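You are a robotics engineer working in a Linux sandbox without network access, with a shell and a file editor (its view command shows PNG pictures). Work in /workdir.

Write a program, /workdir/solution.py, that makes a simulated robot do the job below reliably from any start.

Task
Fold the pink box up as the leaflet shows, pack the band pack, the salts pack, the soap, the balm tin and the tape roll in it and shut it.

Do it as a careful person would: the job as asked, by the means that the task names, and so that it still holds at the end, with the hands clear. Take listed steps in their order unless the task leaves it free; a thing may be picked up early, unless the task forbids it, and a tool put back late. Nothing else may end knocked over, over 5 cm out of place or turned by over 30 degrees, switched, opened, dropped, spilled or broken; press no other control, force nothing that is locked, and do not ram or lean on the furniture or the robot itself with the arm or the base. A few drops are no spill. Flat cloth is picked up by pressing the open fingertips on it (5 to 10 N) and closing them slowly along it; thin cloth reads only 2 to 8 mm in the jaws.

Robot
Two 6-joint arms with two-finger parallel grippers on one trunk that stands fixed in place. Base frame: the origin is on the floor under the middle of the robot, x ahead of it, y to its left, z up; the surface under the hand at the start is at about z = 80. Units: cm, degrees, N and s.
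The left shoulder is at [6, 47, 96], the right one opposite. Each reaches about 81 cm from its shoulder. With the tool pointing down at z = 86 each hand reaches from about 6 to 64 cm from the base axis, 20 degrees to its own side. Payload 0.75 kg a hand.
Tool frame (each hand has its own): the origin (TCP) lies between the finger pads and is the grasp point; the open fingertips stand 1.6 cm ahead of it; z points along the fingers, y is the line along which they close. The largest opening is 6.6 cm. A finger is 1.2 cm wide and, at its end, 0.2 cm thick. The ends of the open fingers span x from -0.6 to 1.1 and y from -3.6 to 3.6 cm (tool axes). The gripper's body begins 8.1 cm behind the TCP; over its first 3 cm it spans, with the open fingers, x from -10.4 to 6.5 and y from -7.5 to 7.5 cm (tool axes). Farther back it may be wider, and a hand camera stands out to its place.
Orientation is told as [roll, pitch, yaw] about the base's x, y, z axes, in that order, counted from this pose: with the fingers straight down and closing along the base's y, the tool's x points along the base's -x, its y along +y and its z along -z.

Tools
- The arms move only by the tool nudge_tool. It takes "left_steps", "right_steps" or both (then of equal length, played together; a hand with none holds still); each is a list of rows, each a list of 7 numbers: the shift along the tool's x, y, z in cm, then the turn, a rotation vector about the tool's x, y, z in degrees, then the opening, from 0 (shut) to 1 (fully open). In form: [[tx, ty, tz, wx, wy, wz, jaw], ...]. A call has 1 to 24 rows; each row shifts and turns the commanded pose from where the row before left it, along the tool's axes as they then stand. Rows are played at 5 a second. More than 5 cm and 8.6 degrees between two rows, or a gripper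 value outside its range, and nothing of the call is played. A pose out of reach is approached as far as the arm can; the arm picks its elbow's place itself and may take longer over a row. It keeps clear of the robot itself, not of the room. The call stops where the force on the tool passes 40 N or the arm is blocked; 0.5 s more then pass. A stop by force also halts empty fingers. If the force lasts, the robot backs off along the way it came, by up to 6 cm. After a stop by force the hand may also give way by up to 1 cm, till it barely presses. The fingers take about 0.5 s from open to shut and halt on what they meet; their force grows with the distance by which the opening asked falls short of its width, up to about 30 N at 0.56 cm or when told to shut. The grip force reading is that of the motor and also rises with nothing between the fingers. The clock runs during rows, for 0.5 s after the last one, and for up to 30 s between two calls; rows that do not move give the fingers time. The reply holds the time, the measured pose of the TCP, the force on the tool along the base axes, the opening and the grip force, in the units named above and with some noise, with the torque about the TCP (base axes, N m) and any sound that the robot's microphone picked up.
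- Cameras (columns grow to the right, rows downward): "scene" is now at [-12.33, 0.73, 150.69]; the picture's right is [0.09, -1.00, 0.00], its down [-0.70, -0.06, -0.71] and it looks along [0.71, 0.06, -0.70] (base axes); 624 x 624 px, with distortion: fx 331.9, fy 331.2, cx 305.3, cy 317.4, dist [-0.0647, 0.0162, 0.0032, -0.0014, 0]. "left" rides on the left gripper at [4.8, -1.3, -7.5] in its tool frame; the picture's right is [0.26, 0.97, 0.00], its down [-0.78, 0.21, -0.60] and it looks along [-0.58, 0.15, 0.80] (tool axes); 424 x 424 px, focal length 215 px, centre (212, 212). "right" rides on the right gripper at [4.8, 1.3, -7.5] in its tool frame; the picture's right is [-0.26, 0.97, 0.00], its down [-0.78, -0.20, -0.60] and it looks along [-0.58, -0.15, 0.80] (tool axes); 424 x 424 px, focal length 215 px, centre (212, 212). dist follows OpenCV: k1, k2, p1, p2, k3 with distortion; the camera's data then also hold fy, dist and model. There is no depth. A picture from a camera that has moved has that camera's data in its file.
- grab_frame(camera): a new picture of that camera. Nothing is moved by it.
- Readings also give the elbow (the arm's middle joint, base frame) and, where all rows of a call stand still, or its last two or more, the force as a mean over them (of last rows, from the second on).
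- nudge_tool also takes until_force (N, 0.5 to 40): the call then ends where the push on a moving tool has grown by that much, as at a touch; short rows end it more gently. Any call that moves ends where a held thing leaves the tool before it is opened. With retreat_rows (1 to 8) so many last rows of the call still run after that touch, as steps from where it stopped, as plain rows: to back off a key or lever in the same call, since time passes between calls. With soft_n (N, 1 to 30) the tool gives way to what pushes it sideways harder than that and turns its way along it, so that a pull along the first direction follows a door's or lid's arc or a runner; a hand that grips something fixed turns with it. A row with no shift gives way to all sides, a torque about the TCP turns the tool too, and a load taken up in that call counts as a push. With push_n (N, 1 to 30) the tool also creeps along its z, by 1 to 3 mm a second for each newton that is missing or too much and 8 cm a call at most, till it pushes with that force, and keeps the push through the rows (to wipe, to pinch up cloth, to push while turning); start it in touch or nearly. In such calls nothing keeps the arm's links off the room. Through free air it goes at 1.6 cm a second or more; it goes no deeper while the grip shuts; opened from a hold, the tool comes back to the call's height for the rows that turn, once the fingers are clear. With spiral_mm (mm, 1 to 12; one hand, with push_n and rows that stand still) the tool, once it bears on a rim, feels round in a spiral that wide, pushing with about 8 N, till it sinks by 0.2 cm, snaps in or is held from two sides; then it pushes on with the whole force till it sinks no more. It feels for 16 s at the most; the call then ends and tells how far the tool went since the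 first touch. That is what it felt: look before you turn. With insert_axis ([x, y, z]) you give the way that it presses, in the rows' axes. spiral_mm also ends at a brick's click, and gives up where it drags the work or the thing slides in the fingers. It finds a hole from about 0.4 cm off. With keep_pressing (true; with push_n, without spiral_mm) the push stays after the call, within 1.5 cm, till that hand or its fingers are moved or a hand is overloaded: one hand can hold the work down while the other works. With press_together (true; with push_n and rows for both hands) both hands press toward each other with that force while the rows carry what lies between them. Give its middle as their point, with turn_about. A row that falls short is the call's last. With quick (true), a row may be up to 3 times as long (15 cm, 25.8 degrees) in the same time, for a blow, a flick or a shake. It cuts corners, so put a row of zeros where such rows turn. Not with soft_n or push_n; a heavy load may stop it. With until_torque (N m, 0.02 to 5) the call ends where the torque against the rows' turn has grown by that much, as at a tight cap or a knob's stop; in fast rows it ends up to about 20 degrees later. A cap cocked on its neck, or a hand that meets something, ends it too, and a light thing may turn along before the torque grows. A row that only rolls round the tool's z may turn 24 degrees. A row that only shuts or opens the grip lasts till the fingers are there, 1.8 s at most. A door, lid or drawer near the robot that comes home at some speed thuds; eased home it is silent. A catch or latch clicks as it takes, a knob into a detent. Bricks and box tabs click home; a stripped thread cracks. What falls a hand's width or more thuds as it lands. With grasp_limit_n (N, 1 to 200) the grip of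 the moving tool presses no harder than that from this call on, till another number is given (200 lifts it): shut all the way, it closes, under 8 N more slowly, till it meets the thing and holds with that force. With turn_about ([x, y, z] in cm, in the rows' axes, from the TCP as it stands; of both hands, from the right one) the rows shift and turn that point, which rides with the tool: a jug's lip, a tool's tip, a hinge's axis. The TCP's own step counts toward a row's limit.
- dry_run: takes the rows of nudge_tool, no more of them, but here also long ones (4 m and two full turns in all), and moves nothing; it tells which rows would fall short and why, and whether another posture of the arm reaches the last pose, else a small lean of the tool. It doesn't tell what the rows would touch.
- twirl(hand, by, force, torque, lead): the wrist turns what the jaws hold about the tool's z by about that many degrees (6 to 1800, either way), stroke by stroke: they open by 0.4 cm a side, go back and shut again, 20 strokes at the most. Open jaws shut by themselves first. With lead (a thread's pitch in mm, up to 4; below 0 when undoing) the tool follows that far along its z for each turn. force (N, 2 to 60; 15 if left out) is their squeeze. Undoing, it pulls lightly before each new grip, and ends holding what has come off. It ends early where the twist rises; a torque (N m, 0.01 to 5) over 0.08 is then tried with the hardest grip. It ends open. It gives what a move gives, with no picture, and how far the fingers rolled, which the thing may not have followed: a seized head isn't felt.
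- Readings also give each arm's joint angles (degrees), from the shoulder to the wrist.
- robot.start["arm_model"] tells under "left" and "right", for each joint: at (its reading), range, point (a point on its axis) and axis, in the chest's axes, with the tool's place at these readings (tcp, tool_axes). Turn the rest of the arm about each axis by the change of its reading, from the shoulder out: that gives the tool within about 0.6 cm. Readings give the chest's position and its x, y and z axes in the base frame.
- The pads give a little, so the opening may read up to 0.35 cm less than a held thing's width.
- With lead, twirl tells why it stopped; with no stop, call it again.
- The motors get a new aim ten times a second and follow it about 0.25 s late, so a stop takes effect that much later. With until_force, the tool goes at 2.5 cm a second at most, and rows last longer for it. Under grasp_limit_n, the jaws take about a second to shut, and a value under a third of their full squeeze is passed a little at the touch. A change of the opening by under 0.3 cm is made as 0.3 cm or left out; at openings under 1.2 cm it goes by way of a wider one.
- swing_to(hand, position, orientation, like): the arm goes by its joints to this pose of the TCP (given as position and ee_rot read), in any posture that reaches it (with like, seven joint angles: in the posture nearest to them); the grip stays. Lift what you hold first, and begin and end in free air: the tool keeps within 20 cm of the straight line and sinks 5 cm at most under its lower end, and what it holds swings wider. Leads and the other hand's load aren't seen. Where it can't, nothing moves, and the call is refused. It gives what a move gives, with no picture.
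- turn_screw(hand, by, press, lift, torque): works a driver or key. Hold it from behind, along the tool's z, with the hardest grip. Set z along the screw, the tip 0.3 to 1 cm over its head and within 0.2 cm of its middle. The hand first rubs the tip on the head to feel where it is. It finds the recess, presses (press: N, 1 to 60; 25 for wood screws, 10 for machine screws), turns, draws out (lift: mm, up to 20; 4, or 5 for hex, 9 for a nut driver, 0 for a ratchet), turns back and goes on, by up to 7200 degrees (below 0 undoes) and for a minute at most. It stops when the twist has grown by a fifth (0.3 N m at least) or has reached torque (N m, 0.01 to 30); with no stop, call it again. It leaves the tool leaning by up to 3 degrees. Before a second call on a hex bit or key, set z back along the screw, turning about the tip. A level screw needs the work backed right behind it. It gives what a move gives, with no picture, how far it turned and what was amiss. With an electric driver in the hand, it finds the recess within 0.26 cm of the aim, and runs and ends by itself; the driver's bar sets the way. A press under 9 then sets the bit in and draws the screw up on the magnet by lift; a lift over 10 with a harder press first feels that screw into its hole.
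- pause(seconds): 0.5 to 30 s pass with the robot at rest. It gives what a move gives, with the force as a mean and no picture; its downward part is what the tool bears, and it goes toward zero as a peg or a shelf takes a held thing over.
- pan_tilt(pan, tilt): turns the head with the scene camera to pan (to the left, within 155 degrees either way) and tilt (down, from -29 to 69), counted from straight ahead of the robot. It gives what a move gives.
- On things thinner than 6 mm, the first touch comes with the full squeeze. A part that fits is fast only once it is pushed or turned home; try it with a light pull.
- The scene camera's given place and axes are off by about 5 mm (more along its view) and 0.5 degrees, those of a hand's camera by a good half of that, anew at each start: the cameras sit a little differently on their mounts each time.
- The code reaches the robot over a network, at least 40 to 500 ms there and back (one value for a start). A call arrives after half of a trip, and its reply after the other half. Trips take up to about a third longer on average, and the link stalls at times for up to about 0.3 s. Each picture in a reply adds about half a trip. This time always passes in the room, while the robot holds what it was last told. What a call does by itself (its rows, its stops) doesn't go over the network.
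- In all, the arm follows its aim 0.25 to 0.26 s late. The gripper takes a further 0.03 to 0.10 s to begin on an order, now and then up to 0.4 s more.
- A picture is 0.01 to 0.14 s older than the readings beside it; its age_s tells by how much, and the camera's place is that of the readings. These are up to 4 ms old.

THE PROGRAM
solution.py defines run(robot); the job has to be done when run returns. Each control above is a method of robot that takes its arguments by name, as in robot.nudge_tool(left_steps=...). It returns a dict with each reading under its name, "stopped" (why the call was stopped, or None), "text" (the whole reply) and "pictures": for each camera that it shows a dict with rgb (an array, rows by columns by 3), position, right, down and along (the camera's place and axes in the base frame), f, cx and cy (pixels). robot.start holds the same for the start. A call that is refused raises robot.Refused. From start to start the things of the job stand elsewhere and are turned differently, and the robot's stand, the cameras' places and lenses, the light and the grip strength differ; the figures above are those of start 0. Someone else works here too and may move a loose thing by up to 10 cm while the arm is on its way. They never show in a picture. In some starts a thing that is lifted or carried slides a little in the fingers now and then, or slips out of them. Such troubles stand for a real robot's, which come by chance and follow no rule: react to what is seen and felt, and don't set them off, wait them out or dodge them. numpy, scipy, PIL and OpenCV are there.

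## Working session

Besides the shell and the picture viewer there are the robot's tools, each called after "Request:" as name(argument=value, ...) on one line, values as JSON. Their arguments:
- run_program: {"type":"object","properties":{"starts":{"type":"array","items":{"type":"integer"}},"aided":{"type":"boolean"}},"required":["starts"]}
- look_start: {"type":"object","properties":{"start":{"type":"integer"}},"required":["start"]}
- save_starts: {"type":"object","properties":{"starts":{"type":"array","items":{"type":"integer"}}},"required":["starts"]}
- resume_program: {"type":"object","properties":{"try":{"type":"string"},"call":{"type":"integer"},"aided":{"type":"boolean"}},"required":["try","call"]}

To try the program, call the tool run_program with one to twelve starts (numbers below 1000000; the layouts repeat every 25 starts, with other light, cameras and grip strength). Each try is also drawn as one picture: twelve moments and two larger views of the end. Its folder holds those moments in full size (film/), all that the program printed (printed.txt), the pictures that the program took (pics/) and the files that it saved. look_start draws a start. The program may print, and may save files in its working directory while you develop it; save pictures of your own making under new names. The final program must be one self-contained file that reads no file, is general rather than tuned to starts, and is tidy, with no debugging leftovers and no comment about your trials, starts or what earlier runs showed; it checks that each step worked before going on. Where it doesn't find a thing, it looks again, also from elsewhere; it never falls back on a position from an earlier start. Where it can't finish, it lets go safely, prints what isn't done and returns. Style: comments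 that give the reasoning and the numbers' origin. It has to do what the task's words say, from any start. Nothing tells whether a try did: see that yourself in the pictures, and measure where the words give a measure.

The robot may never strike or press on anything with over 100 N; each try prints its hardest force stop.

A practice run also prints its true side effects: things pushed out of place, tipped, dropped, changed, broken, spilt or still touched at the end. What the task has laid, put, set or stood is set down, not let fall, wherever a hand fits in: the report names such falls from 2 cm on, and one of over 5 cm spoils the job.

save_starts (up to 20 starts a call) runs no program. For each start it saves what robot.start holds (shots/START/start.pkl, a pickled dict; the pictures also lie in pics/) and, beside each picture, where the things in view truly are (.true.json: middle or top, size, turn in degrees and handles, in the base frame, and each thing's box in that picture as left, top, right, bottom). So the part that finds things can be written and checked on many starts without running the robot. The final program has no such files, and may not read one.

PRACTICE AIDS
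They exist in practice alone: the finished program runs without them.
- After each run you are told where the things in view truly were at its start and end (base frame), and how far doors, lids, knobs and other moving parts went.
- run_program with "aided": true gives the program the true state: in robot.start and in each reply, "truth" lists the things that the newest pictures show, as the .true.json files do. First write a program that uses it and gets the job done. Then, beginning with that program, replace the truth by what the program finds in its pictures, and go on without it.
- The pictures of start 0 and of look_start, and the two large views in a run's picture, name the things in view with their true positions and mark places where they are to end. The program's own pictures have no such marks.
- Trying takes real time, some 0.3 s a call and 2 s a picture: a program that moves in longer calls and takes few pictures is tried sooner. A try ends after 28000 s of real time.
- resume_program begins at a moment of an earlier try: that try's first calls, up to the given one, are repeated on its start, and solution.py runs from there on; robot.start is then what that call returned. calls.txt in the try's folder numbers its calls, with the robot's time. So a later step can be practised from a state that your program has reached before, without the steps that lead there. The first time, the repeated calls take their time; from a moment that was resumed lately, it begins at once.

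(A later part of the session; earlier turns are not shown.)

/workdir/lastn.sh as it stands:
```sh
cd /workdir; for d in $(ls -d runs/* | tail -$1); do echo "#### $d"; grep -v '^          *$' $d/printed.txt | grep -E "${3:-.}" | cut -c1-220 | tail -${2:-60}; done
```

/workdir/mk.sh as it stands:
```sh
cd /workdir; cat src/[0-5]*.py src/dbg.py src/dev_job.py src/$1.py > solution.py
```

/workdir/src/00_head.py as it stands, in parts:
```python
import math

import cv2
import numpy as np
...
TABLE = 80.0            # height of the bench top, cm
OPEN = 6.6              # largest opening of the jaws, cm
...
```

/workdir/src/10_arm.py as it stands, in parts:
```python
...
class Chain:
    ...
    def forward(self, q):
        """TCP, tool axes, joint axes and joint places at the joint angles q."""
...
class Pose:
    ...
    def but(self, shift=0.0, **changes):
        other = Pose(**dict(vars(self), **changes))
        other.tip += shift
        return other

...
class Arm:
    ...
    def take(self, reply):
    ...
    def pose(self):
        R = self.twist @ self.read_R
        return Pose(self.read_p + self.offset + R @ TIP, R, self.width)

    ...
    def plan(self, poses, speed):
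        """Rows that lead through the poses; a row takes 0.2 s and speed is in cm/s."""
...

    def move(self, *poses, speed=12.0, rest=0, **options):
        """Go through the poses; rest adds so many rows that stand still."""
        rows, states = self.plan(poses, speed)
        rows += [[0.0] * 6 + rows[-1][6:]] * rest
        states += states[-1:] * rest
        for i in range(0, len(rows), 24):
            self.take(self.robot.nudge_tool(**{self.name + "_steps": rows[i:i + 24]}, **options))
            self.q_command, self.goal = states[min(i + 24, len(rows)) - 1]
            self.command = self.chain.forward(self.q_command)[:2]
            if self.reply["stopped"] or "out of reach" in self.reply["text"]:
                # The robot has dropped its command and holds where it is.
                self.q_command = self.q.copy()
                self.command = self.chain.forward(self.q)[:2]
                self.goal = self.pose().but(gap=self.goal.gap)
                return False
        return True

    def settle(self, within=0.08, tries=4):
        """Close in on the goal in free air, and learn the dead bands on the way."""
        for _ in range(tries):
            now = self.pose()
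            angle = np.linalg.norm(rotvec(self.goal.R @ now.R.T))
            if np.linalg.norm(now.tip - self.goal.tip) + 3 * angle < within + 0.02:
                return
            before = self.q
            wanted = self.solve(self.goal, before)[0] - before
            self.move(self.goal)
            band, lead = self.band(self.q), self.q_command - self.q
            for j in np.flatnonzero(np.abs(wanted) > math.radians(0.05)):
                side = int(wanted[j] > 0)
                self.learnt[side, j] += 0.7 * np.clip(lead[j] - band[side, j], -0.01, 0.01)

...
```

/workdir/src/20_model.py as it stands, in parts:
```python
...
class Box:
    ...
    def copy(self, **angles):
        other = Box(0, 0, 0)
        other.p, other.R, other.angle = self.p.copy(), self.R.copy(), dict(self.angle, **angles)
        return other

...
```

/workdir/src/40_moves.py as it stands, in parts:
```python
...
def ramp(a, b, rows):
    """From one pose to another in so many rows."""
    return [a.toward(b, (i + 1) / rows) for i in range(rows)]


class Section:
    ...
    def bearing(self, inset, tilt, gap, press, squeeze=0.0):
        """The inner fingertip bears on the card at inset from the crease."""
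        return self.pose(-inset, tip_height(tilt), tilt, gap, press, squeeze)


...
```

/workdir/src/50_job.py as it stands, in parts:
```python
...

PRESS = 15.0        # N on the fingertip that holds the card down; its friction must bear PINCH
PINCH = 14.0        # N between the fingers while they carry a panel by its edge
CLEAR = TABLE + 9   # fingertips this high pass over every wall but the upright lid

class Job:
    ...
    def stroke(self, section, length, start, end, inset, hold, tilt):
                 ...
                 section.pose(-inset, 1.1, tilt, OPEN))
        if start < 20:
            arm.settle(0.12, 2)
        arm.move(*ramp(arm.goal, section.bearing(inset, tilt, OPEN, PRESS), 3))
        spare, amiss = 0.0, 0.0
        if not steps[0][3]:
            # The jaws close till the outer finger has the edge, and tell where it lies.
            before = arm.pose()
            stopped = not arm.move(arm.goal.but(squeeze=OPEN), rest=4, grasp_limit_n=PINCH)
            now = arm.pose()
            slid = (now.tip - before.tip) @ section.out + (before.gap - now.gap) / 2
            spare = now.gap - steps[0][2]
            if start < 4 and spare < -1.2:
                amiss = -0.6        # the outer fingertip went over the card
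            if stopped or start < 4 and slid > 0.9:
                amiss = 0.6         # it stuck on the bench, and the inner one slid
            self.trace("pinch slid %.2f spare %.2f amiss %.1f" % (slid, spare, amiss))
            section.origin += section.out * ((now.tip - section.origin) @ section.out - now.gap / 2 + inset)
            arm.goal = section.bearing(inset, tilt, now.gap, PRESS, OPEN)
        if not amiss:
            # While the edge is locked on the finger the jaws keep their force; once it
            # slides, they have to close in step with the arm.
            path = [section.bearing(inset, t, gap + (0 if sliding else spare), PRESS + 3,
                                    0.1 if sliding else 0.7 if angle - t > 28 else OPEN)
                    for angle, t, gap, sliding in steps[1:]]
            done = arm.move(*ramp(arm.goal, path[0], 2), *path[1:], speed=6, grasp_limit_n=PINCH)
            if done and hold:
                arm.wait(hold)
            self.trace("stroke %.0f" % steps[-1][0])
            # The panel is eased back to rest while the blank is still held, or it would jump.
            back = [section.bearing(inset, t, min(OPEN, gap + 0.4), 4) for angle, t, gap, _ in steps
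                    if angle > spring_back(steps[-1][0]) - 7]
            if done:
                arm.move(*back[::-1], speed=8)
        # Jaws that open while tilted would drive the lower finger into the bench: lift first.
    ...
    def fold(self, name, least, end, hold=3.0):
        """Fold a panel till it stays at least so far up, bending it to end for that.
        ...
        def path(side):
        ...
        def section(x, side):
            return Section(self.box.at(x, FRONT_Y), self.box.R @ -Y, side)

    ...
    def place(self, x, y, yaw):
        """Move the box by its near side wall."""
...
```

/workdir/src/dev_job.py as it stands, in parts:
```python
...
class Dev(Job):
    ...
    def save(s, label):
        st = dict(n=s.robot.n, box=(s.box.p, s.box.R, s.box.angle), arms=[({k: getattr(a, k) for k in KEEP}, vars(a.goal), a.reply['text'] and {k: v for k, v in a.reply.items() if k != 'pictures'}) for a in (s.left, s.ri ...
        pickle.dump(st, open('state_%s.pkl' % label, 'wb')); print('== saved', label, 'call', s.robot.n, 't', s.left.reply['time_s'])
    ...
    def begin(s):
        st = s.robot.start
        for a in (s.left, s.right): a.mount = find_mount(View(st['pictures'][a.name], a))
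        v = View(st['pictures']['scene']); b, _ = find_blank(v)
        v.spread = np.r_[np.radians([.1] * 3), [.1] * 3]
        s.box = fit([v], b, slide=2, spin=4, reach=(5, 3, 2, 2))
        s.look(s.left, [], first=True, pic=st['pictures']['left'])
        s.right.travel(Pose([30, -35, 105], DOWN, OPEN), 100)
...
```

```bash
cd /workdir; sh lastn.sh 3 130 | sed -e 's/tw \[[^]]*\]//' -e 's/ err / /' | cut -c1-150
```

```text
#### runs/028_start12
look 0 q0.97 316  box [38.1 15.9] -14.4 None 
look 3 q0.99 115  box [37.6 15.8] -12.3 ([37.5, 15.6], -12.0) side-=0
   pinch slid 0.39 spare -0.51 amiss 0.0 [ 0.1  0.2 -0.1] w5.5/6.6 gf 12.9 F [ 2  6 15] [37.4, 15.6] 
   stroke 63 [ 0.6  0.1 -1.4] w0.0/4.7 gf 1.7 F [-2 -1  7] [36.6, 16.1] side-=9
look 12 q0.98 105  box [37.8 15.8] -12.1 ([37.8, 15.7], -12.0) side-=9
   pinch slid 0.22 spare -0.47 amiss 0.0 [ 0.1  0.3 -0.1] w5.6/6.6 gf 13.2 F [-3  7 16] [37.7, 15.7] 
   STOP 18 stopped in row 12 (left hand): the force on the tool passed its limit at 40 N (the readings are from after the
   stroke 72 [0. 0. 0.] w4.5/4.6 gf 12.1 F [ 5 -4  6] [38.3, 15.5] side-=54
look 20 q0.90 98  box [38.5 15.5] -11.1 ([38.5, 15.4], -11.0) side-=24
   pinch slid 0.43 spare -0.69 amiss 0.0 [ 0.1  0.5 -0.2] w5.4/6.6 gf 12.7 F [-4  6 18] [38.4, 15.4] 
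   STOP 24 stopped in row 10 (left hand): the force on the tool passed its limit at 40 N (the readings are from after the
   stroke 87 [0. 0. 0.] w3.8/4.0 gf 6.7 F [ 6 -4  8] [39.6, 15.1] side-=74
look 26 q0.90 95  box [39.8 15. ] -11.0 ([39.8, 15.0], -11.0) side-=35
   pinch slid 0.78 spare -1.63 amiss 0.0 [-0.   0.4 -0.2] w4.5/6.6 gf 4.5 F [-1  3 11] [39.6, 15.1] side-=44
   STOP 30 stopped in row 13 (left hand): the force on the tool passed its limit at 40 N (the readings are from after the
   stroke 138 [0. 0. 0.] w4.1/1.2 gf 8.6 F [ 8 -4  9] [40.8, 14.8] side-=68
look 32 q0.90 92  box [41.1 14.8] -10.1 ([41.1, 14.8], -10.0) side-=36
   pinch slid 0.93 spare -1.94 amiss 0.0 [-0.2  0.4 -0.3] w4.2/6.6 gf 3.4 F [-3  5 10] [40.9, 14.8] side-=44
   STOP 36 stopped in row 14 (left hand): the force on the tool passed its limit at 40 N (the readings are from after the
   stroke 138 [0. 0. 0.] w4.3/1.2 gf 9.0 F [ 6 -4  5] [41.8, 14.5] side-=60
look 38 q0.90 94  box [41.9 14.4] -10.0 ([41.9, 14.4], -10.0) side-=36
   pinch slid 0.96 spare -1.78 amiss 0.0 [-0.2  0.4 -0.3] w4.3/6.6 gf 4.5 F [-2  5 10] [41.7, 14.4] side-=44
   STOP 42 stopped in row 13 (left hand): the force on the tool passed its limit at 40 N (the readings are from after the
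   stroke 138 [0. 0. 0.] w4.2/1.2 gf 10.9 F [ 8 -6  7] [42.9, 14.0] side-=62
look 44 q0.88 93  box [42.9 14. ] -10.0 ([42.9, 14.0], -10.0) side-=36
   pinch slid 0.89 spare -1.75 amiss 0.0 [-0.1  0.6 -0.3] w4.3/6.6 gf 4.1 F [-2  4 10] [42.7, 14.1] side-=45
   stroke 138 [0.2 0.2 0.2] w1.1/1.2 gf 0.0 F [-11   8  29] [43.0, 13.9] side-=121
look 52 q0.97 98  box [43.1 13.9] -10.9 ([43.1, 13.9], -11.0) side-=71
   stroke 138 [ 0.1 -0.   0.2] w2.5/2.7 gf 0.1 F [-21  14  28] [43.4, 13.8] side-=137 backE-=-6 frontE-=-6
look 59 q0.99 101  box [43.5 13.8] -11.0 ([43.5, 13.8], -11.0) side-=80
== saved side- call 59 t 120.0
look 62 q0.90 83  box [43.5 13.8] -11.0 ([43.5, 13.8], -11.0) side-=80
look 70 q0.86 101  box [39.7 20.6] -3.0 ([39.7, 20.6], -3.0) side-=81
look 72 q0.98 94  box [39.6 20.5] -3.0 ([39.7, 20.6], -3.0) side+=0
   pinch slid 0.14 spare 0.11 amiss 0.0 [-0.4  0.1 -0.2] w6.2/6.6 gf 11.7 F [ 0  2 17] [39.7, 20.6] 
   stroke 63 [-1.   1.  -2.1] w0.0/5.4 gf 4.1 F [ 4  2 11] [38.9, 20.7] 
look 81 q1.00 74  box [38.9 20.7] -3.0 ([38.9, 20.7], -3.0) side+=0
   pinch slid 0.34 spare -0.02 amiss 0.0 [-0.3 -0.  -0.2] w6.0/6.6 gf 12.5 F [-6  0 16] [39.0, 20.7] 
   stroke 63 [-1.  1. -2.] w0.1/5.2 gf 0.1 F [ 1  2 12] [38.4, 20.9] 
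look 90 q1.00 77  box [37.6 20.2] -4.1 ([37.6, 20.2], -4.0) side+=0
   pinch slid 0.31 spare -0.11 amiss 0.0 [-0.2  0.2 -0.2] w6.0/6.6 gf 12.4 F [-10   8  16] [37.6, 20.2] 
   stroke 63 [-0.9  1.  -2. ] w0.0/5.1 gf 20.8 F [4 2 9] [36.8, 20.3] 
look 99 q1.00 74  box [36.3 19.6] -4.2 ([36.3, 19.7], -4.0) side+=0
   pinch slid 0.25 spare 0.08 amiss 0.0 [-0.2  0.3 -0.2] w6.1/6.6 gf 12.4 F [-14  10  19] [36.5, 19.6] 
   stroke 63 [-1.   1.1 -2.1] w0.0/5.3 gf 21.3 F [ 3  3 11] [35.8, 19.6] 
look 108 q1.00 79  box [35.3 19. ] -5.0 ([35.3, 19.0], -5.0) side+=0
   pinch slid 0.55 spare -0.20 amiss 0.0 [-0.2  0.1 -0.3] w5.9/6.6 gf 13.1 F [ 3 -1 17] [35.3, 19.0] 
   stroke 63 [-1.   1.2 -1.9] w0.1/5.1 gf 0.1 F [ 5  1 11] [34.5, 19.2] 
look 117 q1.00 74  box [34.  18.9] -5.0 ([34.0, 18.9], -5.0) side+=0
   pinch slid 0.59 spare -0.17 amiss 0.0 [-0.1  0.1 -0.2] w5.9/6.6 gf 8.1 F [-13   9  17] [34.1, 18.9] 
   stroke 63 [-1.   1.2 -2. ] w0.0/5.1 gf 21.1 F [ 5  0 11] [33.2, 19.2] 
look 126 q0.99 75  box [32.7 18.1] -5.1 ([32.7, 18.1], -5.0) side+=0
   pinch slid 0.33 spare -0.51 amiss 0.0 [-0.1  0.1 -0.2] w5.5/6.6 gf 12.6 F [-2  3 15] [32.7, 18.1] 
   stroke 63 [-0.9  1.  -1.9] w0.0/4.7 gf 25.8 F [3 2 9] [32.0, 18.2] 
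look 135 q1.00 74  box [31.5 18.1] -5.1 ([31.5, 18.1], -5.0) side+=0
   pinch slid 0.06 spare 0.17 amiss 0.0 [-0.3  0.2 -0.2] w6.2/6.6 gf 12.7 F [-6  7 22] [31.6, 18.1] 
   stroke 63 [-1.1  0.8 -2.1] w0.0/5.4 gf 25.4 F [2 0 5] [30.8, 17.9] 
look 144 q1.00 75  box [30.4 17.9] -5.9 ([30.4, 17.9], -6.0) side+=0
   pinch slid 0.17 spare -0.29 amiss 0.0 [-0.2  0.  -0.2] w5.8/6.6 gf 11.9 F [-8  5 15] [30.4, 17.9] 
   stroke 63 [-0.9  0.9 -1.8] w0.0/5.0 gf 0.1 F [2 0 7] [30.2, 18.1] 
look 153 q0.95 75  box [30.3 18. ] -6.0 ([30.3, 18.0], -6.0) side+=1
   pinch slid 1.88 spare -2.09 amiss 0.6 [ 0.4  0.1 -0.1] w4.0/6.6 gf 3.3 F [ 4 -2  2] [30.0, 18.2] side+=4
Traceback (most recent call last):
  File "solution.py", line 1167, in run
    try: script(J)
         ~~~~~~^^^
  File "solution.py", line 1179, in script
    J.fold('side+', 77, 138, 8); J.save('sides')
    ~~~~~~^^^^^^^^^^^^^^^^^^^^^
  File "solution.py", line 927, in fold
    raise Trouble("the %s panel would not fold" % name)
<run_path>.Trouble: the side+ panel would not fold
#### runs/028_start16
look 0 q0.91 312  box [50.3 24.1] -4.1 None 
look 3 q0.90 128  box [49.6 24.3] -3.4 ([49.6, 24.3], -3.0) side-=0
   pinch slid 0.21 spare -0.32 amiss 0.0 [-0.   0.1  0. ] w5.7/6.6 gf 14.0 F [-10   6  18] [49.5, 24.3] 
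   stroke 63 [ 0.4  0.4 -1.7] w0.6/4.9 gf 0.1 F [-8  4  4] [49.0, 24.3] side-=5
look 12 q0.92 109  box [50.1 23.8] -4.1 ([50.1, 23.8], -4.0) side-=5
   pinch slid 0.17 spare -0.34 amiss 0.0 [0.1 0.2 0.1] w5.7/6.6 gf 12.3 F [-10   9  16] [50.0, 23.7] 
   stroke 68 [ 0.2 -0.  -0.2] w4.5/4.8 gf 14.8 F [-18   8  26] [51.1, 23.6] side-=54
look 20 q0.90 101  box [51.1 23.6] -2.0 ([51.1, 23.6], -2.0) side-=23
   pinch slid 0.21 spare -0.68 amiss 0.0 [0.1 0.1 0. ] w5.4/6.6 gf 12.4 F [-8  4 19] [51.1, 23.6] 
   stroke 86 [ 0.3 -0.1 -0.1] w4.1/4.0 gf 11.9 F [-14   5  25] [52.3, 23.6] side-=72
look 28 q0.85 98  box [52.  23.8] -0.1 ([51.9, 23.7], 0.0) side-=40
   pinch slid 0.41 spare -1.79 amiss 0.0 [ 0.5 -0.1  0.1] w4.3/6.6 gf 5.3 F [-1  2 13] [51.8, 23.7] side-=57
   stroke 138 [ 0.3  0.  -0.1] w1.1/1.3 gf 0.0 F [-16   4  26] [52.2, 23.7] side-=132
look 36 q0.92 99  box [52.3 23.6] -0.0 ([52.3, 23.6], 0.0) side-=77
== saved side- call 36 t 77.9
look 39 q0.83 90  box [52.4 23.5] 0.1 ([52.3, 23.6], 0.0) side-=77
look 47 q0.74 80  box [39.8 26. ] 0.0 ([39.7, 26.0], 0.0) side-=77
look 49 q0.89 74  box [39.6 25.9] 0.0 ([39.7, 26.0], 0.0) side+=0
   pinch slid 0.05 spare -0.04 amiss 0.0 [-0.3 -0.1  0.1] w6.0/6.6 gf 14.3 F [ 7 -1 27] [39.7, 26.0] 
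   stroke 63 [-1.3 -0.7 -1.5] w0.5/5.2 gf 0.0 F [ 0 -3 12] [39.8, 26.2] 
look 58 q0.90 73  box [39.4 26.1] 0.9 ([39.4, 26.2], 1.0) side+=0
   pinch slid 0.05 spare 0.24 amiss 0.0 [-0.3  0.2  0. ] w6.3/6.6 gf 11.5 F [-16  10  20] [39.4, 26.2] 
   stroke 63 [-1.6 -0.5 -1.9] w0.0/5.5 gf 0.1 F [ 0 -3 13] [39.6, 26.5] 
look 67 q0.86 70  box [39.3 26.4] 1.0 ([39.3, 26.5], 1.0) side+=1
   pinch slid 0.21 spare 0.13 amiss 0.0 [-0.3  0.  -0. ] w6.2/6.6 gf 14.1 F [-8  5 21] [39.4, 26.5] 
   stroke 64 [-1.5 -0.6 -1.7] w0.3/5.4 gf 0.2 F [-2 -3 12] [39.2, 26.7] side+=5
look 74 q0.93 74  box [39.  26.7] 1.9 ([39.0, 26.8], 2.0) side+=5
   pinch slid 0.22 spare 0.11 amiss 0.0 [-0.3  0.1  0. ] w6.2/6.6 gf 12.3 F [-16   9  19] [39.1, 26.8] 
   stroke 68 [-0.5 -0.5  0. ] w4.5/5.3 gf 12.2 F [10 -2 22] [37.4, 26.9] side+=54
look 82 q0.83 63  box [37.6 27.1] 2.0 ([37.6, 27.1], 2.0) side+=23
   pinch slid 0.07 spare -0.20 amiss 0.0 [-0.4 -0.1  0.1] w5.9/6.6 gf 12.2 F [-8  4 20] [37.6, 27.1] 
   stroke 86 [-0.4 -0.6  0.2] w4.1/4.5 gf 11.9 F [ 7 -2 23] [35.9, 27.3] side+=72
look 90 q0.77 47  box [36.1 27.5] 2.0 ([36.1, 27.5], 2.0) side+=40
   STOP 92 stopped in row 3 (left hand): the force on the tool passed its limit at 40 N (the readings are from after the 
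   pinch slid 1.40 spare -2.29 amiss 0.0 [0.  0.1 0. ] w3.8/6.6 gf 0.2 F [-1  0  0] [35.2, 27.5] 
   stroke 138 [ 0.2 -0.5  1.4] w4.3/1.3 gf 12.6 F [ 7  0 27] [34.1, 27.7] side+=65
look 98 q0.79 49  box [35.  27.9] 1.9 ([35.0, 27.9], 2.0) side+=40
   pinch slid 0.44 spare -1.12 amiss 0.0 [-0.5  0.3  0. ] w5.0/6.6 gf 6.2 F [-9  6 20] [35.1, 27.8] side+=50
   STOP 102 stopped in row 15 (left hand): the held thing left the tool; the commanded pose is now the measured one
   stroke 138 [0. 0. 0.] w1.3/1.3 gf 1.8 F [1 1 3] [34.6, 28.0] side+=133
look 104 q0.85 47  box [32.2 28.1] 0.0 ([32.2, 28.1], 0.0) side+=71
   STOP 107 stopped in row 11 (left hand): the held thing left the tool; the commanded pose is now the measured one
   stroke 138 [0. 0. 0.] w2.7/2.7 gf 2.4 F [0 0 3] [31.9, 28.3] side+=140 backE+=-12 frontE+=-12
look 109 q0.91 70  box [30.6 28.5] -5.0 ([30.5, 28.4], -5.0) side+=77
== saved sides call 109 t 219.1
look 111 q0.76 102  box [30.5 28.5] -4.9 ([30.5, 28.4], -5.0) front ear+=-1
   ear [-0.1  0.5 -0.2] w0.4/0.4 gf 30.2 F [-4  4 11] [30.8, 28.9] frontE+=142 side+=71
look 118 q0.83 68  box [31.2 29.1] -7.0 ([31.2, 29.1], -7.0) front ear+=75
look 120 q0.85 55  box [31.2 29.1] -7.0 ([31.2, 29.1], -7.0) back ear+=-1
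   ear [-0.3 -0.1  0. ] w0.5/0.4 gf 4.0 F [-6  3 12] [31.5, 29.0] backE+=137 side+=78
look 127 q0.91 86  box [32.4 28.1] -9.0 ([32.4, 28.0], -9.0) back ear+=73
look 129 q0.86 91  box [32.5 28. ] -9.1 ([32.4, 28.0], -9.0) side-=76
   REACH 130
look 137 q0.77 85  box [44.6 25.7] 0.9 ([44.6, 25.7], 1.0) side-=77
look 139 q0.78 94  box [44.6 25.7] 1.0 ([44.6, 25.7], 1.0) front ear-=1
   ear [-0.3  0.7 -0.1] w1.7/0.4 gf 3.1 F [-4  4 16] [42.6, 30.9] frontE-=144
look 146 q0.75 149  box [43.  30.3] 26.9 ([43.1, 30.2], 27.0) front ear-=73
look 148 q0.91 118  box [43.  30.3] 26.9 ([43.1, 30.2], 27.0) back ear-=-1
   ear [0.6 0.1 0.3] w0.6/0.4 gf 6.1 F [-4 10 26] [43.5, 29.3] backE-=126 side-=78
look 155 q0.72 139  box [43.5 29. ] 25.0 ([43.4, 29.0], 25.0) back ear-=68
snap ([43.4, 29.0, 80.2], 25.0, 0) backE-=68 side-=74 frontE-=72 backE+=73 side+=62
== saved ears call 156 t 302.1
look 158 q0.72 80  box [43.4 28.9] 25.0 ([43.4, 29.0], 25.0) side-=74
look 165 q0.75 78  box [39.7 25.9] 1.1 ([39.7, 25.9], 1.0) side-=78
look 168 q0.82 116  box [39.6 25.9] 1.2 ([39.7, 25.9], 1.0) side+=62
look 172 q0.83 111  box [38.8 25.9] 0.1 ([38.8, 25.9], 0.0) side+=72
look 174 q0.80 98  box [39.  25.8] 0.2 ([38.8, 25.9], 0.0) top=1 inner=1
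   pinch slid 0.01 spare -0.06 amiss 0.0 [ 0.   0.3 -0.1] w6.0/6.6 gf 12.2 F [ 0  4 20] [38.9, 26.0] 
   stroke 65 [-1.   1.  -2.1] w1.4/5.2 gf 0.0 F [ 1 -2 14] [38.9, 26.6] inner=10
look 183 q0.83 90  box [39.3 26.5] 0.1 ([39.2, 26.6], 0.0) top=1 inner=10
   pinch slid -0.01 spare 0.24 amiss 0.0 [-0.3  0.4 -0.1] w6.3/6.6 gf 11.3 F [-11  11  21] [39.2, 26.6] 
   stroke 74 [-1.   0.1 -0.8] w4.3/5.4 gf 11.7 F [-1 -7 21] [39.4, 28.5] inner=57 top=7
look 192 q0.84 84  box [39.6 28.5] 0.1 ([39.6, 28.6], 0.0) top=0 inner=25
   pinch slid 0.02 spare 0.22 amiss 0.0 [-0.2  0.6 -0.2] w6.3/6.6 gf 11.7 F [-5  8 21] [39.6, 28.6] 
   stroke 88 [-1.   0.1 -0.9] w4.1/4.9 gf 0.0 F [ 2 -8 20] [39.6, 29.0] inner=90 top=9
look 200 q0.80 90  box [39.8 29.4] -0.0 ([39.8, 29.4], 0.0) top=0 inner=39
   pinch slid 0.37 spare -1.03 amiss 0.0 [-0.2  0.9 -0.2] w5.1/6.6 gf 5.9 F [-8 12 21] [39.9, 29.1] inner=55 top=3
   stroke 144 [-1.  -0.1 -0.5] w1.0/1.0 gf 13.3 F [  0 -10  22] [39.9, 29.3] inner=150 top=8 frontE+=78 frontE-=80
look 208 q0.70 76  box [40.2 29.6] 0.0 ([40.2, 29.5], 0.0) top=3 inner=86
snap ([40.2, 29.5, 80.2], 0.0, 0) inner=86 top=3 frontE+=75 frontE-=72 side-=77 side+=72 backE+=72
== saved inner call 209 t 396.2
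look 211 q0.73 82  box [40.2 29.5] -0.1 ([40.2, 29.5], 0.0) front=-0
   pinch slid 0.41 spare -0.12 amiss 0.0 [-0.4  0.2 -0.1] w5.9/6.6 gf 11.3 F [-11   6  18] [40.2, 30.2] inner=89
   stroke 63 [-1.3 -0.2 -0.5] w5.3/5.2 gf 12.5 F [-5 -8 26] [40.3, 30.7] front=52 inner=98 top=6 frontE-=79 frontE+=86
look 220 q0.85 88  box [41.  30.9] 1.0 ([41.0, 30.9], 1.0) front=20
   pinch slid 0.54 spare -0.11 amiss 0.0 [-0.2  0.2 -0.2] w6.0/6.6 gf 9.0 F [-9  5 18] [41.0, 31.4] 
   stroke 82 [-1.  -0.1 -0.4] w4.8/4.8 gf 11.9 F [-3 -8 25] [41.2, 32.4] front=71 frontE+=87 frontE-=85 side-=72
look 229 q0.82 75  box [41.6 32.5] 0.1 ([41.6, 32.5], 0.0) front=32
   pinch slid 0.37 spare -0.77 amiss 0.0 [-0.2  0.6 -0.1] w5.3/6.6 gf 6.0 F [-9  9 19] [41.6, 32.6] front=45
   stroke 88 [-0.9  0.1 -0.5] w4.4/4.6 gf 0.0 F [-2 -7 20] [41.6, 32.7] front=91 inner=71 frontE+=102 frontE-=102
look 237 q0.88 42  box [42.  33.2] 1.0 ([42.0, 33.2], 1.0) front=50
snap ([42.0, 33.2, 80.2], 1.0, 0) inner=72 top=2 front=50 frontE+=75 frontE-=73 side+=72 side-=73 backE+=72 backE-=67
== saved front call 238 t 442.4
look 240 q0.64 77  box [41.9 33.2] 0.9 ([42.0, 33.2], 1.0) side-=73
look 248 q0.68 75  box [39.8 21.9] 0.1 ([39.8, 22.0], 0.0) side-=78
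== saved placed call 248 t 458.2
-1 [np.float64(16.81138373422894), np.float64(17.408771127996054)]
look 250 q0.76 60  box [39.8 22.1] 0.2 ([39.8, 22.0], 0.0) front=48
look 255 q0.88 78  box [39.8 22.5] -1.3 ([39.9, 21.9], 0.0) front=48
   vee [ 0.3  0.3 -0.4] w6.6/6.6 gf 0.1 F [ -6 -12   3] [39.9, 21.9] 
   wall up [ 0.3 -0.5 -1.1] w6.6/6.6 gf 0.0 F [-12 -29   5] [40.0, 22.3] frontE-=85 side-=73 front=77 frontE+=85
snap ([40.0, 22.3, 80.1], -1.0, 0) frontE-=85 backE+=72 side-=73 inner=75 side+=71 front=77 frontE+=85
   half over [ 0.2 -0.2 -0.5] w4.3/2.7 gf 29.4 F [ 8 14 -5] [40.0, 22.6] frontE-=72 side+=76 front=41 inner=107
snap ([40.0, 22.6, 80.1], -3.0, 0) frontE-=72 backE+=72 side+=76 front=41 inner=107 side-=76 backE-=67
== saved half call 264 t 466.1
   unpinned [-0.1  0.  -0.1] w2.9/3.0 gf 0.1 F [ 0  0 -5] [40.2, 22.6] frontE-=71 front=40 inner=108 side+=76 frontE+=72
snap ([40.2, 22.6, 80.3], -3.0, 0) frontE-=71 frontE+=72 front=40 inner=108 side-=77 side+=76 backE+=72 backE-=67
   straddled [ 0.  -0.6  2.2] w6.1/6.1 gf 0.1 F [ 4 -4 29] [40.2, 22.6] frontE-=72 frontE+=72 side+=77 front=40 inner=108
   240 [ 0.1 -1.4  3.4] w2.8/2.8 gf 0.4 F [-16   8  27] [39.9, 22.9] frontE-=72 frontE+=72 front=39 inner=109 side+=77
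   STOP 276 stopped in row 2 (right hand): the held thing left the tool; the commanded pose is now the measured one
   270 [0. 0. 0.] w2.0/1.0 gf 1.3 F [-5  6  0] [33.6, 19.9] frontE+=90 front=45 inner=103 side+=44
   squeezed [0.2 0.2 0.1] w0.2/1.0 gf 29.7 F [-1  2  0] [34.2, 19.7] frontE-=78 frontE+=112 side+=46 front=52 inner=103
look 283 q0.60 52  box [35.  7.] -5.6 ([34.9, 6.9], -6.0) front=41 top=2 inner=86
snap ([34.9, 6.9, 81.6], -6.0, 6) backE+=72 side+=62 back=2 frontE+=74 lid=3 backE-=66 inner=86 front=41
== saved roll call 284 t 505.3
#### runs/028_start3
look 0 q0.96 315  box [44.8 36.2] -8.2 None 
look 3 q0.95 112  box [44.6 36.4] -7.2 ([44.5, 36.3], -7.0) side-=0
   pinch slid 0.41 spare -0.72 amiss 0.0 [-0.2 -0.  -0.1] w5.3/6.6 gf 12.0 F [-3  1 14] [44.3, 36.3] 
   stroke 63 [ 0.7 -0.1 -1.5] w0.0/4.5 gf 24.5 F [-10   2   2] [44.0, 36.3] 
look 11 q0.95 106  box [44.4 36.2] -8.0 ([44.4, 36.2], -8.0) side-=1
   pinch slid 0.15 spare -0.62 amiss 0.0 [-0.   0.1 -0. ] w5.4/6.6 gf 11.8 F [-9  6 17] [44.3, 36.2] 
   stroke 64 [ 0.7 -0.  -1.3] w1.1/4.6 gf 0.0 F [-7  2  9] [44.0, 36.1] side-=8
look 20 q0.95 106  box [44.4 36. ] -8.1 ([44.4, 36.0], -8.0) side-=8
   pinch slid 0.28 spare -0.54 amiss 0.0 [-0.  -0.1 -0. ] w5.5/6.6 gf 11.6 F [-10   2  13] [44.2, 36.0] 
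   stroke 71 [ 0.5 -0.1 -1.4] w0.8/4.6 gf 0.0 F [-9  3  5] [44.5, 35.9] 
look 29 q0.93 102  box [45.5 35.8] -8.0 ([45.5, 35.8], -8.0) side-=7
   pinch slid 0.30 spare -0.47 amiss 0.0 [-0.  0. -0.] w5.6/6.6 gf 11.5 F [-5  2 14] [45.3, 35.8] 
   stroke 70 [ 0.6 -0.1 -1.4] w0.4/4.7 gf 0.0 F [-10   2   3] [45.7, 35.6] 
look 37 q0.96 106  box [46.2 35.6] -8.1 ([46.2, 35.6], -8.0) side-=8
   pinch slid 0.23 spare -0.47 amiss 0.0 [ 0.1  0.1 -0. ] w5.6/6.6 gf 11.9 F [-8  5 16] [46.1, 35.6] 
   STOP 43 stopped in row 12 (left hand): the force on the tool passed its limit at 40 N (the readings are from after the
   stroke 71 [0. 0. 0.] w4.5/4.6 gf 14.1 F [ 7 -1  9] [47.0, 35.4] side-=55
look 45 q0.90 99  box [47.1 35.4] -8.9 ([47.1, 35.4], -9.0) side-=25
   pinch slid 0.45 spare -1.08 amiss 0.0 [-0.   0.1 -0.1] w5.0/6.6 gf 10.0 F [-5 -1 20] [46.9, 35.4] 
   STOP 49 stopped in row 11 (left hand): the force on the tool passed its limit at 40 N (the readings are from after the
   stroke 95 [0. 0. 0.] w3.6/3.3 gf 7.6 F [ 7 -3 10] [47.9, 35.3] side-=74
look 51 q0.85 85  box [48.4 35.3] -8.1 ([48.4, 35.3], -8.0) side-=35
   pinch slid 0.61 spare -1.43 amiss 0.0 [ 0.2  0.1 -0.1] w4.7/6.6 gf 5.9 F [-3  2 17] [48.2, 35.3] side-=45
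   stroke 138 [ 0.3  0.1 -0.1] w0.9/1.1 gf 0.2 F [-17   3  31] [48.7, 35.2] side-=129
   STOP 57 stopped in row 2 (left hand): the force on the tool passed its limit at 44 N (the readings are from after the 
look 59 q0.97 85  box [50.2 35.1] -7.0 ([50.2, 35.1], -7.0) side-=76
   stroke 138 [ 0.3  0.1 -0.1] w2.8/3.0 gf 0.1 F [-21   4  29] [50.6, 35.0] side-=142 backE-=-18 frontE-=-18
look 66 q0.99 109  box [50.3 35. ] -7.0 ([50.3, 35.0], -7.0) side-=84
== saved side- call 66 t 120.1
look 69 q0.82 87  box [50.3 34.9] -6.9 ([50.3, 35.0], -7.0) side-=84
look 77 q0.86 83  box [40.  37.6] -0.1 ([39.9, 37.6], 0.0) side-=84
look 79 q0.90 95  box [39.7 37.6] 0.1 ([39.9, 37.6], 0.0) side+=0
   pinch slid 0.23 spare -0.04 amiss 0.0 [-0.3 -0.1  0. ] w6.0/6.6 gf 14.0 F [-9  2 21] [39.9, 37.7] 
   stroke 63 [-1.   0.3 -1.8] w0.0/5.2 gf 23.9 F [ 6 -2 10] [39.7, 37.7] 
look 88 q0.94 88  box [39.6 37.8] -0.0 ([39.7, 37.8], 0.0) side+=0
   pinch slid 0.33 spare -0.18 amiss 0.0 [-0.2 -0.2 -0. ] w5.9/6.6 gf 12.0 F [-5  1 19] [39.7, 37.8] 
   stroke 63 [-1.1  0.1 -1.8] w0.0/5.1 gf 24.1 F [ 4 -1  9] [39.7, 37.8] 
look 97 q0.97 90  box [39.3 37.9] 0.1 ([39.4, 37.9], 0.0) side+=0
   pinch slid 0.25 spare -0.25 amiss 0.0 [-0.1 -0.1 -0. ] w5.8/6.6 gf 14.3 F [ 1  1 20] [39.4, 37.9] 
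   stroke 63 [-1.1  0.2 -1.8] w0.0/5.0 gf 24.0 F [4 0 8] [39.4, 37.9] 
look 106 q0.96 89  box [39.3 37.9] 0.9 ([39.3, 37.9], 1.0) side+=0
   pinch slid 0.28 spare -0.11 amiss 0.0 [-0.2 -0.1 -0. ] w6.0/6.6 gf 12.8 F [-9  4 20] [39.4, 37.9] 
   stroke 63 [-1.   0.1 -1.9] w0.0/5.1 gf 23.8 F [4 0 8] [39.4, 37.9] 
look 115 q0.98 90  box [39.2 38.1] 0.0 ([39.2, 38.1], 0.0) side+=0
   pinch slid 0.09 spare 0.20 amiss 0.0 [-0.3 -0.  -0.1] w6.3/6.6 gf 12.1 F [-11   3  23] [39.2, 38.1] 
   stroke 63 [-1.   0.1 -2. ] w0.0/5.5 gf 24.0 F [4 0 8] [39.4, 38.0] 
look 123 q0.97 91  box [39.  38.2] -0.0 ([39.0, 38.2], 0.0) side+=0
   pinch slid 0.31 spare -0.14 amiss 0.0 [-0.2 -0.1 -0.1] w5.9/6.6 gf 11.5 F [-5  3 21] [39.1, 38.2] 
   stroke 63 [-0.9  0.1 -1.9] w0.0/5.1 gf 24.1 F [2 2 8] [39.1, 38.1] 
look 132 q0.98 89  box [38.9 38.4] -1.0 ([38.9, 38.4], -1.0) side+=0
   pinch slid 0.06 spare 0.26 amiss 0.0 [-0.4  0.  -0.1] w6.3/6.6 gf 11.9 F [-13   4  24] [39.0, 38.4] 
   stroke 63 [-1.1  0.2 -2. ] w0.0/5.5 gf 23.4 F [4 1 6] [39.0, 38.3] 
look 141 q0.94 89  box [39.  38.5] -0.1 ([39.0, 38.5], 0.0) side+=0
   pinch slid 0.06 spare 0.20 amiss 0.0 [-0.3  0.1 -0.1] w6.3/6.6 gf 11.6 F [-2  2 22] [39.0, 38.5] 
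   stroke 63 [-1.1  0.  -2. ] w0.0/5.5 gf 24.1 F [ 2 -1  6] [39.0, 38.3] 
look 150 q0.99 92  box [38.8 38.5] 0.1 ([38.8, 38.5], 0.0) side+=0
   pinch slid 0.47 spare -0.11 amiss 0.0 [-0.2 -0.1 -0.1] w6.0/6.6 gf 11.6 F [-9  3 18] [38.8, 38.5] 
   stroke 63 [-0.9  0.1 -1.6] w0.5/5.1 gf 0.0 F [ 6 -1  9] [38.5, 38.4] 
look 159 q0.94 85  box [38.3 38.5] 0.9 ([38.3, 38.5], 1.0) side+=0
   pinch slid 0.06 spare 0.23 amiss 0.0 [-0.3  0.1 -0.2] w6.3/6.6 gf 12.2 F [ 3  0 23] [38.4, 38.5] 
   stroke 63 [-1.   0.1 -1.9] w0.2/5.5 gf 0.0 F [3 0 5] [37.8, 38.4] side+=3
Traceback (most recent call last):
  File "solution.py", line 1167, in run
    try: script(J)
         ~~~~~~^^^
  File "solution.py", line 1179, in script
    J.fold('side+', 77, 138, 8); J.save('sides')
    ~~~~~~^^^^^^^^^^^^^^^^^^^^^
  File "solution.py", line 927, in fold
    raise Trouble("the %s panel would not fold" % name)
<run_path>.Trouble: the side+ panel would not fold
```

```bash
cd /workdir
python3 - <<'E'
s=open('src/50_job.py').read()
s=s.replace("PRESS = 15.0 ","PRESS = 12.0 ").replace("PINCH = 14.0","PINCH = 9.0 ")
s=s.replace("rest=4, grasp_limit_n=PINCH)\n            now","rest=4, grasp_limit_n=PINCH + 2)\n            now")
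a=s.index("            path = [section.bearing(inset, t, gap + (0 if sliding"); b=s.index("            if done and hold:")
s=s[:a]+"""            path = []
            for i, (angle, t, gap, sliding) in enumerate(steps):
                # The hand tows the blank inward: the bench's friction then adds to the
                # force on the edge, and takes from that on the inner fingertip.
                if not sliding:
                    section.origin -= section.out * (TOW[1] if i else TOW[0])
                path.append(section.bearing(inset, t, gap + (0 if sliding else spare), PRESS + 2,
                                            0.1 if sliding else 0.7 if angle - t > 28 else OPEN))
            done = arm.move(*ramp(arm.goal, path[0], 2), *ramp(path[0], path[1], 2), *path[2:],
                            speed=6, grasp_limit_n=PINCH)
"""+s[b:]
s=s.replace("CLEAR = TABLE","TOW = (0.8, 0.15)\nCLEAR = TABLE")
open('src/50_job.py','w').write(s)
s=open('src/10_arm.py').read()
a=s.index("    def move(self"); b=s.index("    def settle")
s=s[:a]+'''    def move(self, *poses, speed=12.0, rest=0, carrying=False, **options):
        """Go through the poses; rest adds so many rows that stand still.

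        Returns whether it got through. The robot also stops when a grip goes slack,
        which matters only while it is carrying something.
        """
        rows, states = self.plan(poses, speed)
        rows += [[0.0] * 6 + rows[-1][6:]] * rest
        states += states[-1:] * rest
        for i in range(0, len(rows), 24):
            self.take(self.robot.nudge_tool(**{self.name + "_steps": rows[i:i + 24]}, **options))
            self.q_command, self.goal = states[min(i + 24, len(rows)) - 1]
            self.command = self.chain.forward(self.q_command)[:2]
            stopped = self.reply["stopped"]
            if stopped or "out of reach" in self.reply["text"]:
                # The robot has dropped its command and holds where it is.
                self.q_command = self.q.copy()
                self.command = self.chain.forward(self.q)[:2]
                self.goal = self.pose().but(gap=self.goal.gap)
                slack = re.search(r"row (\\d+).*left the tool", stopped or "")
                if carrying or not slack:
                    return False
                left_over = [pose for _, pose in states[i + int(slack.group(1)) - 1:]]
                return self.move(*left_over, speed=speed, **options)
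        return True

'''+s[b:]
open('src/10_arm.py','w').write(s)
s=open('src/00_head.py').read()
s=s.replace("import math\n","import math\nimport re\n")
open('src/00_head.py','w').write(s)
E
cat > src/x9.py <<'E'
def script(J):
    J.begin()
    cx, cy0 = J.box.p[:2]
    near, cy = np.clip(cx, 39.5, 44.5), max(cy0 + 1.5, 22)
    def f(n, *a):
        print('FOLD', n)
        try: J.fold(n, *a)
        except Trouble as e: print('FAIL', e)
    f('side-', 70, 138, 0)
    J.place(39.5, cy, 0); J.save('far')
    for n in ('side+', 'inner', 'wing+', 'flap', 'wing-'): f(n, 15, 60, 0)
E
sed -i 's/for _ in range(10):\n            self.look(arm, hinges)/X/' src/50_job.py
sh mk.sh x9
```

```text
(no output)
```

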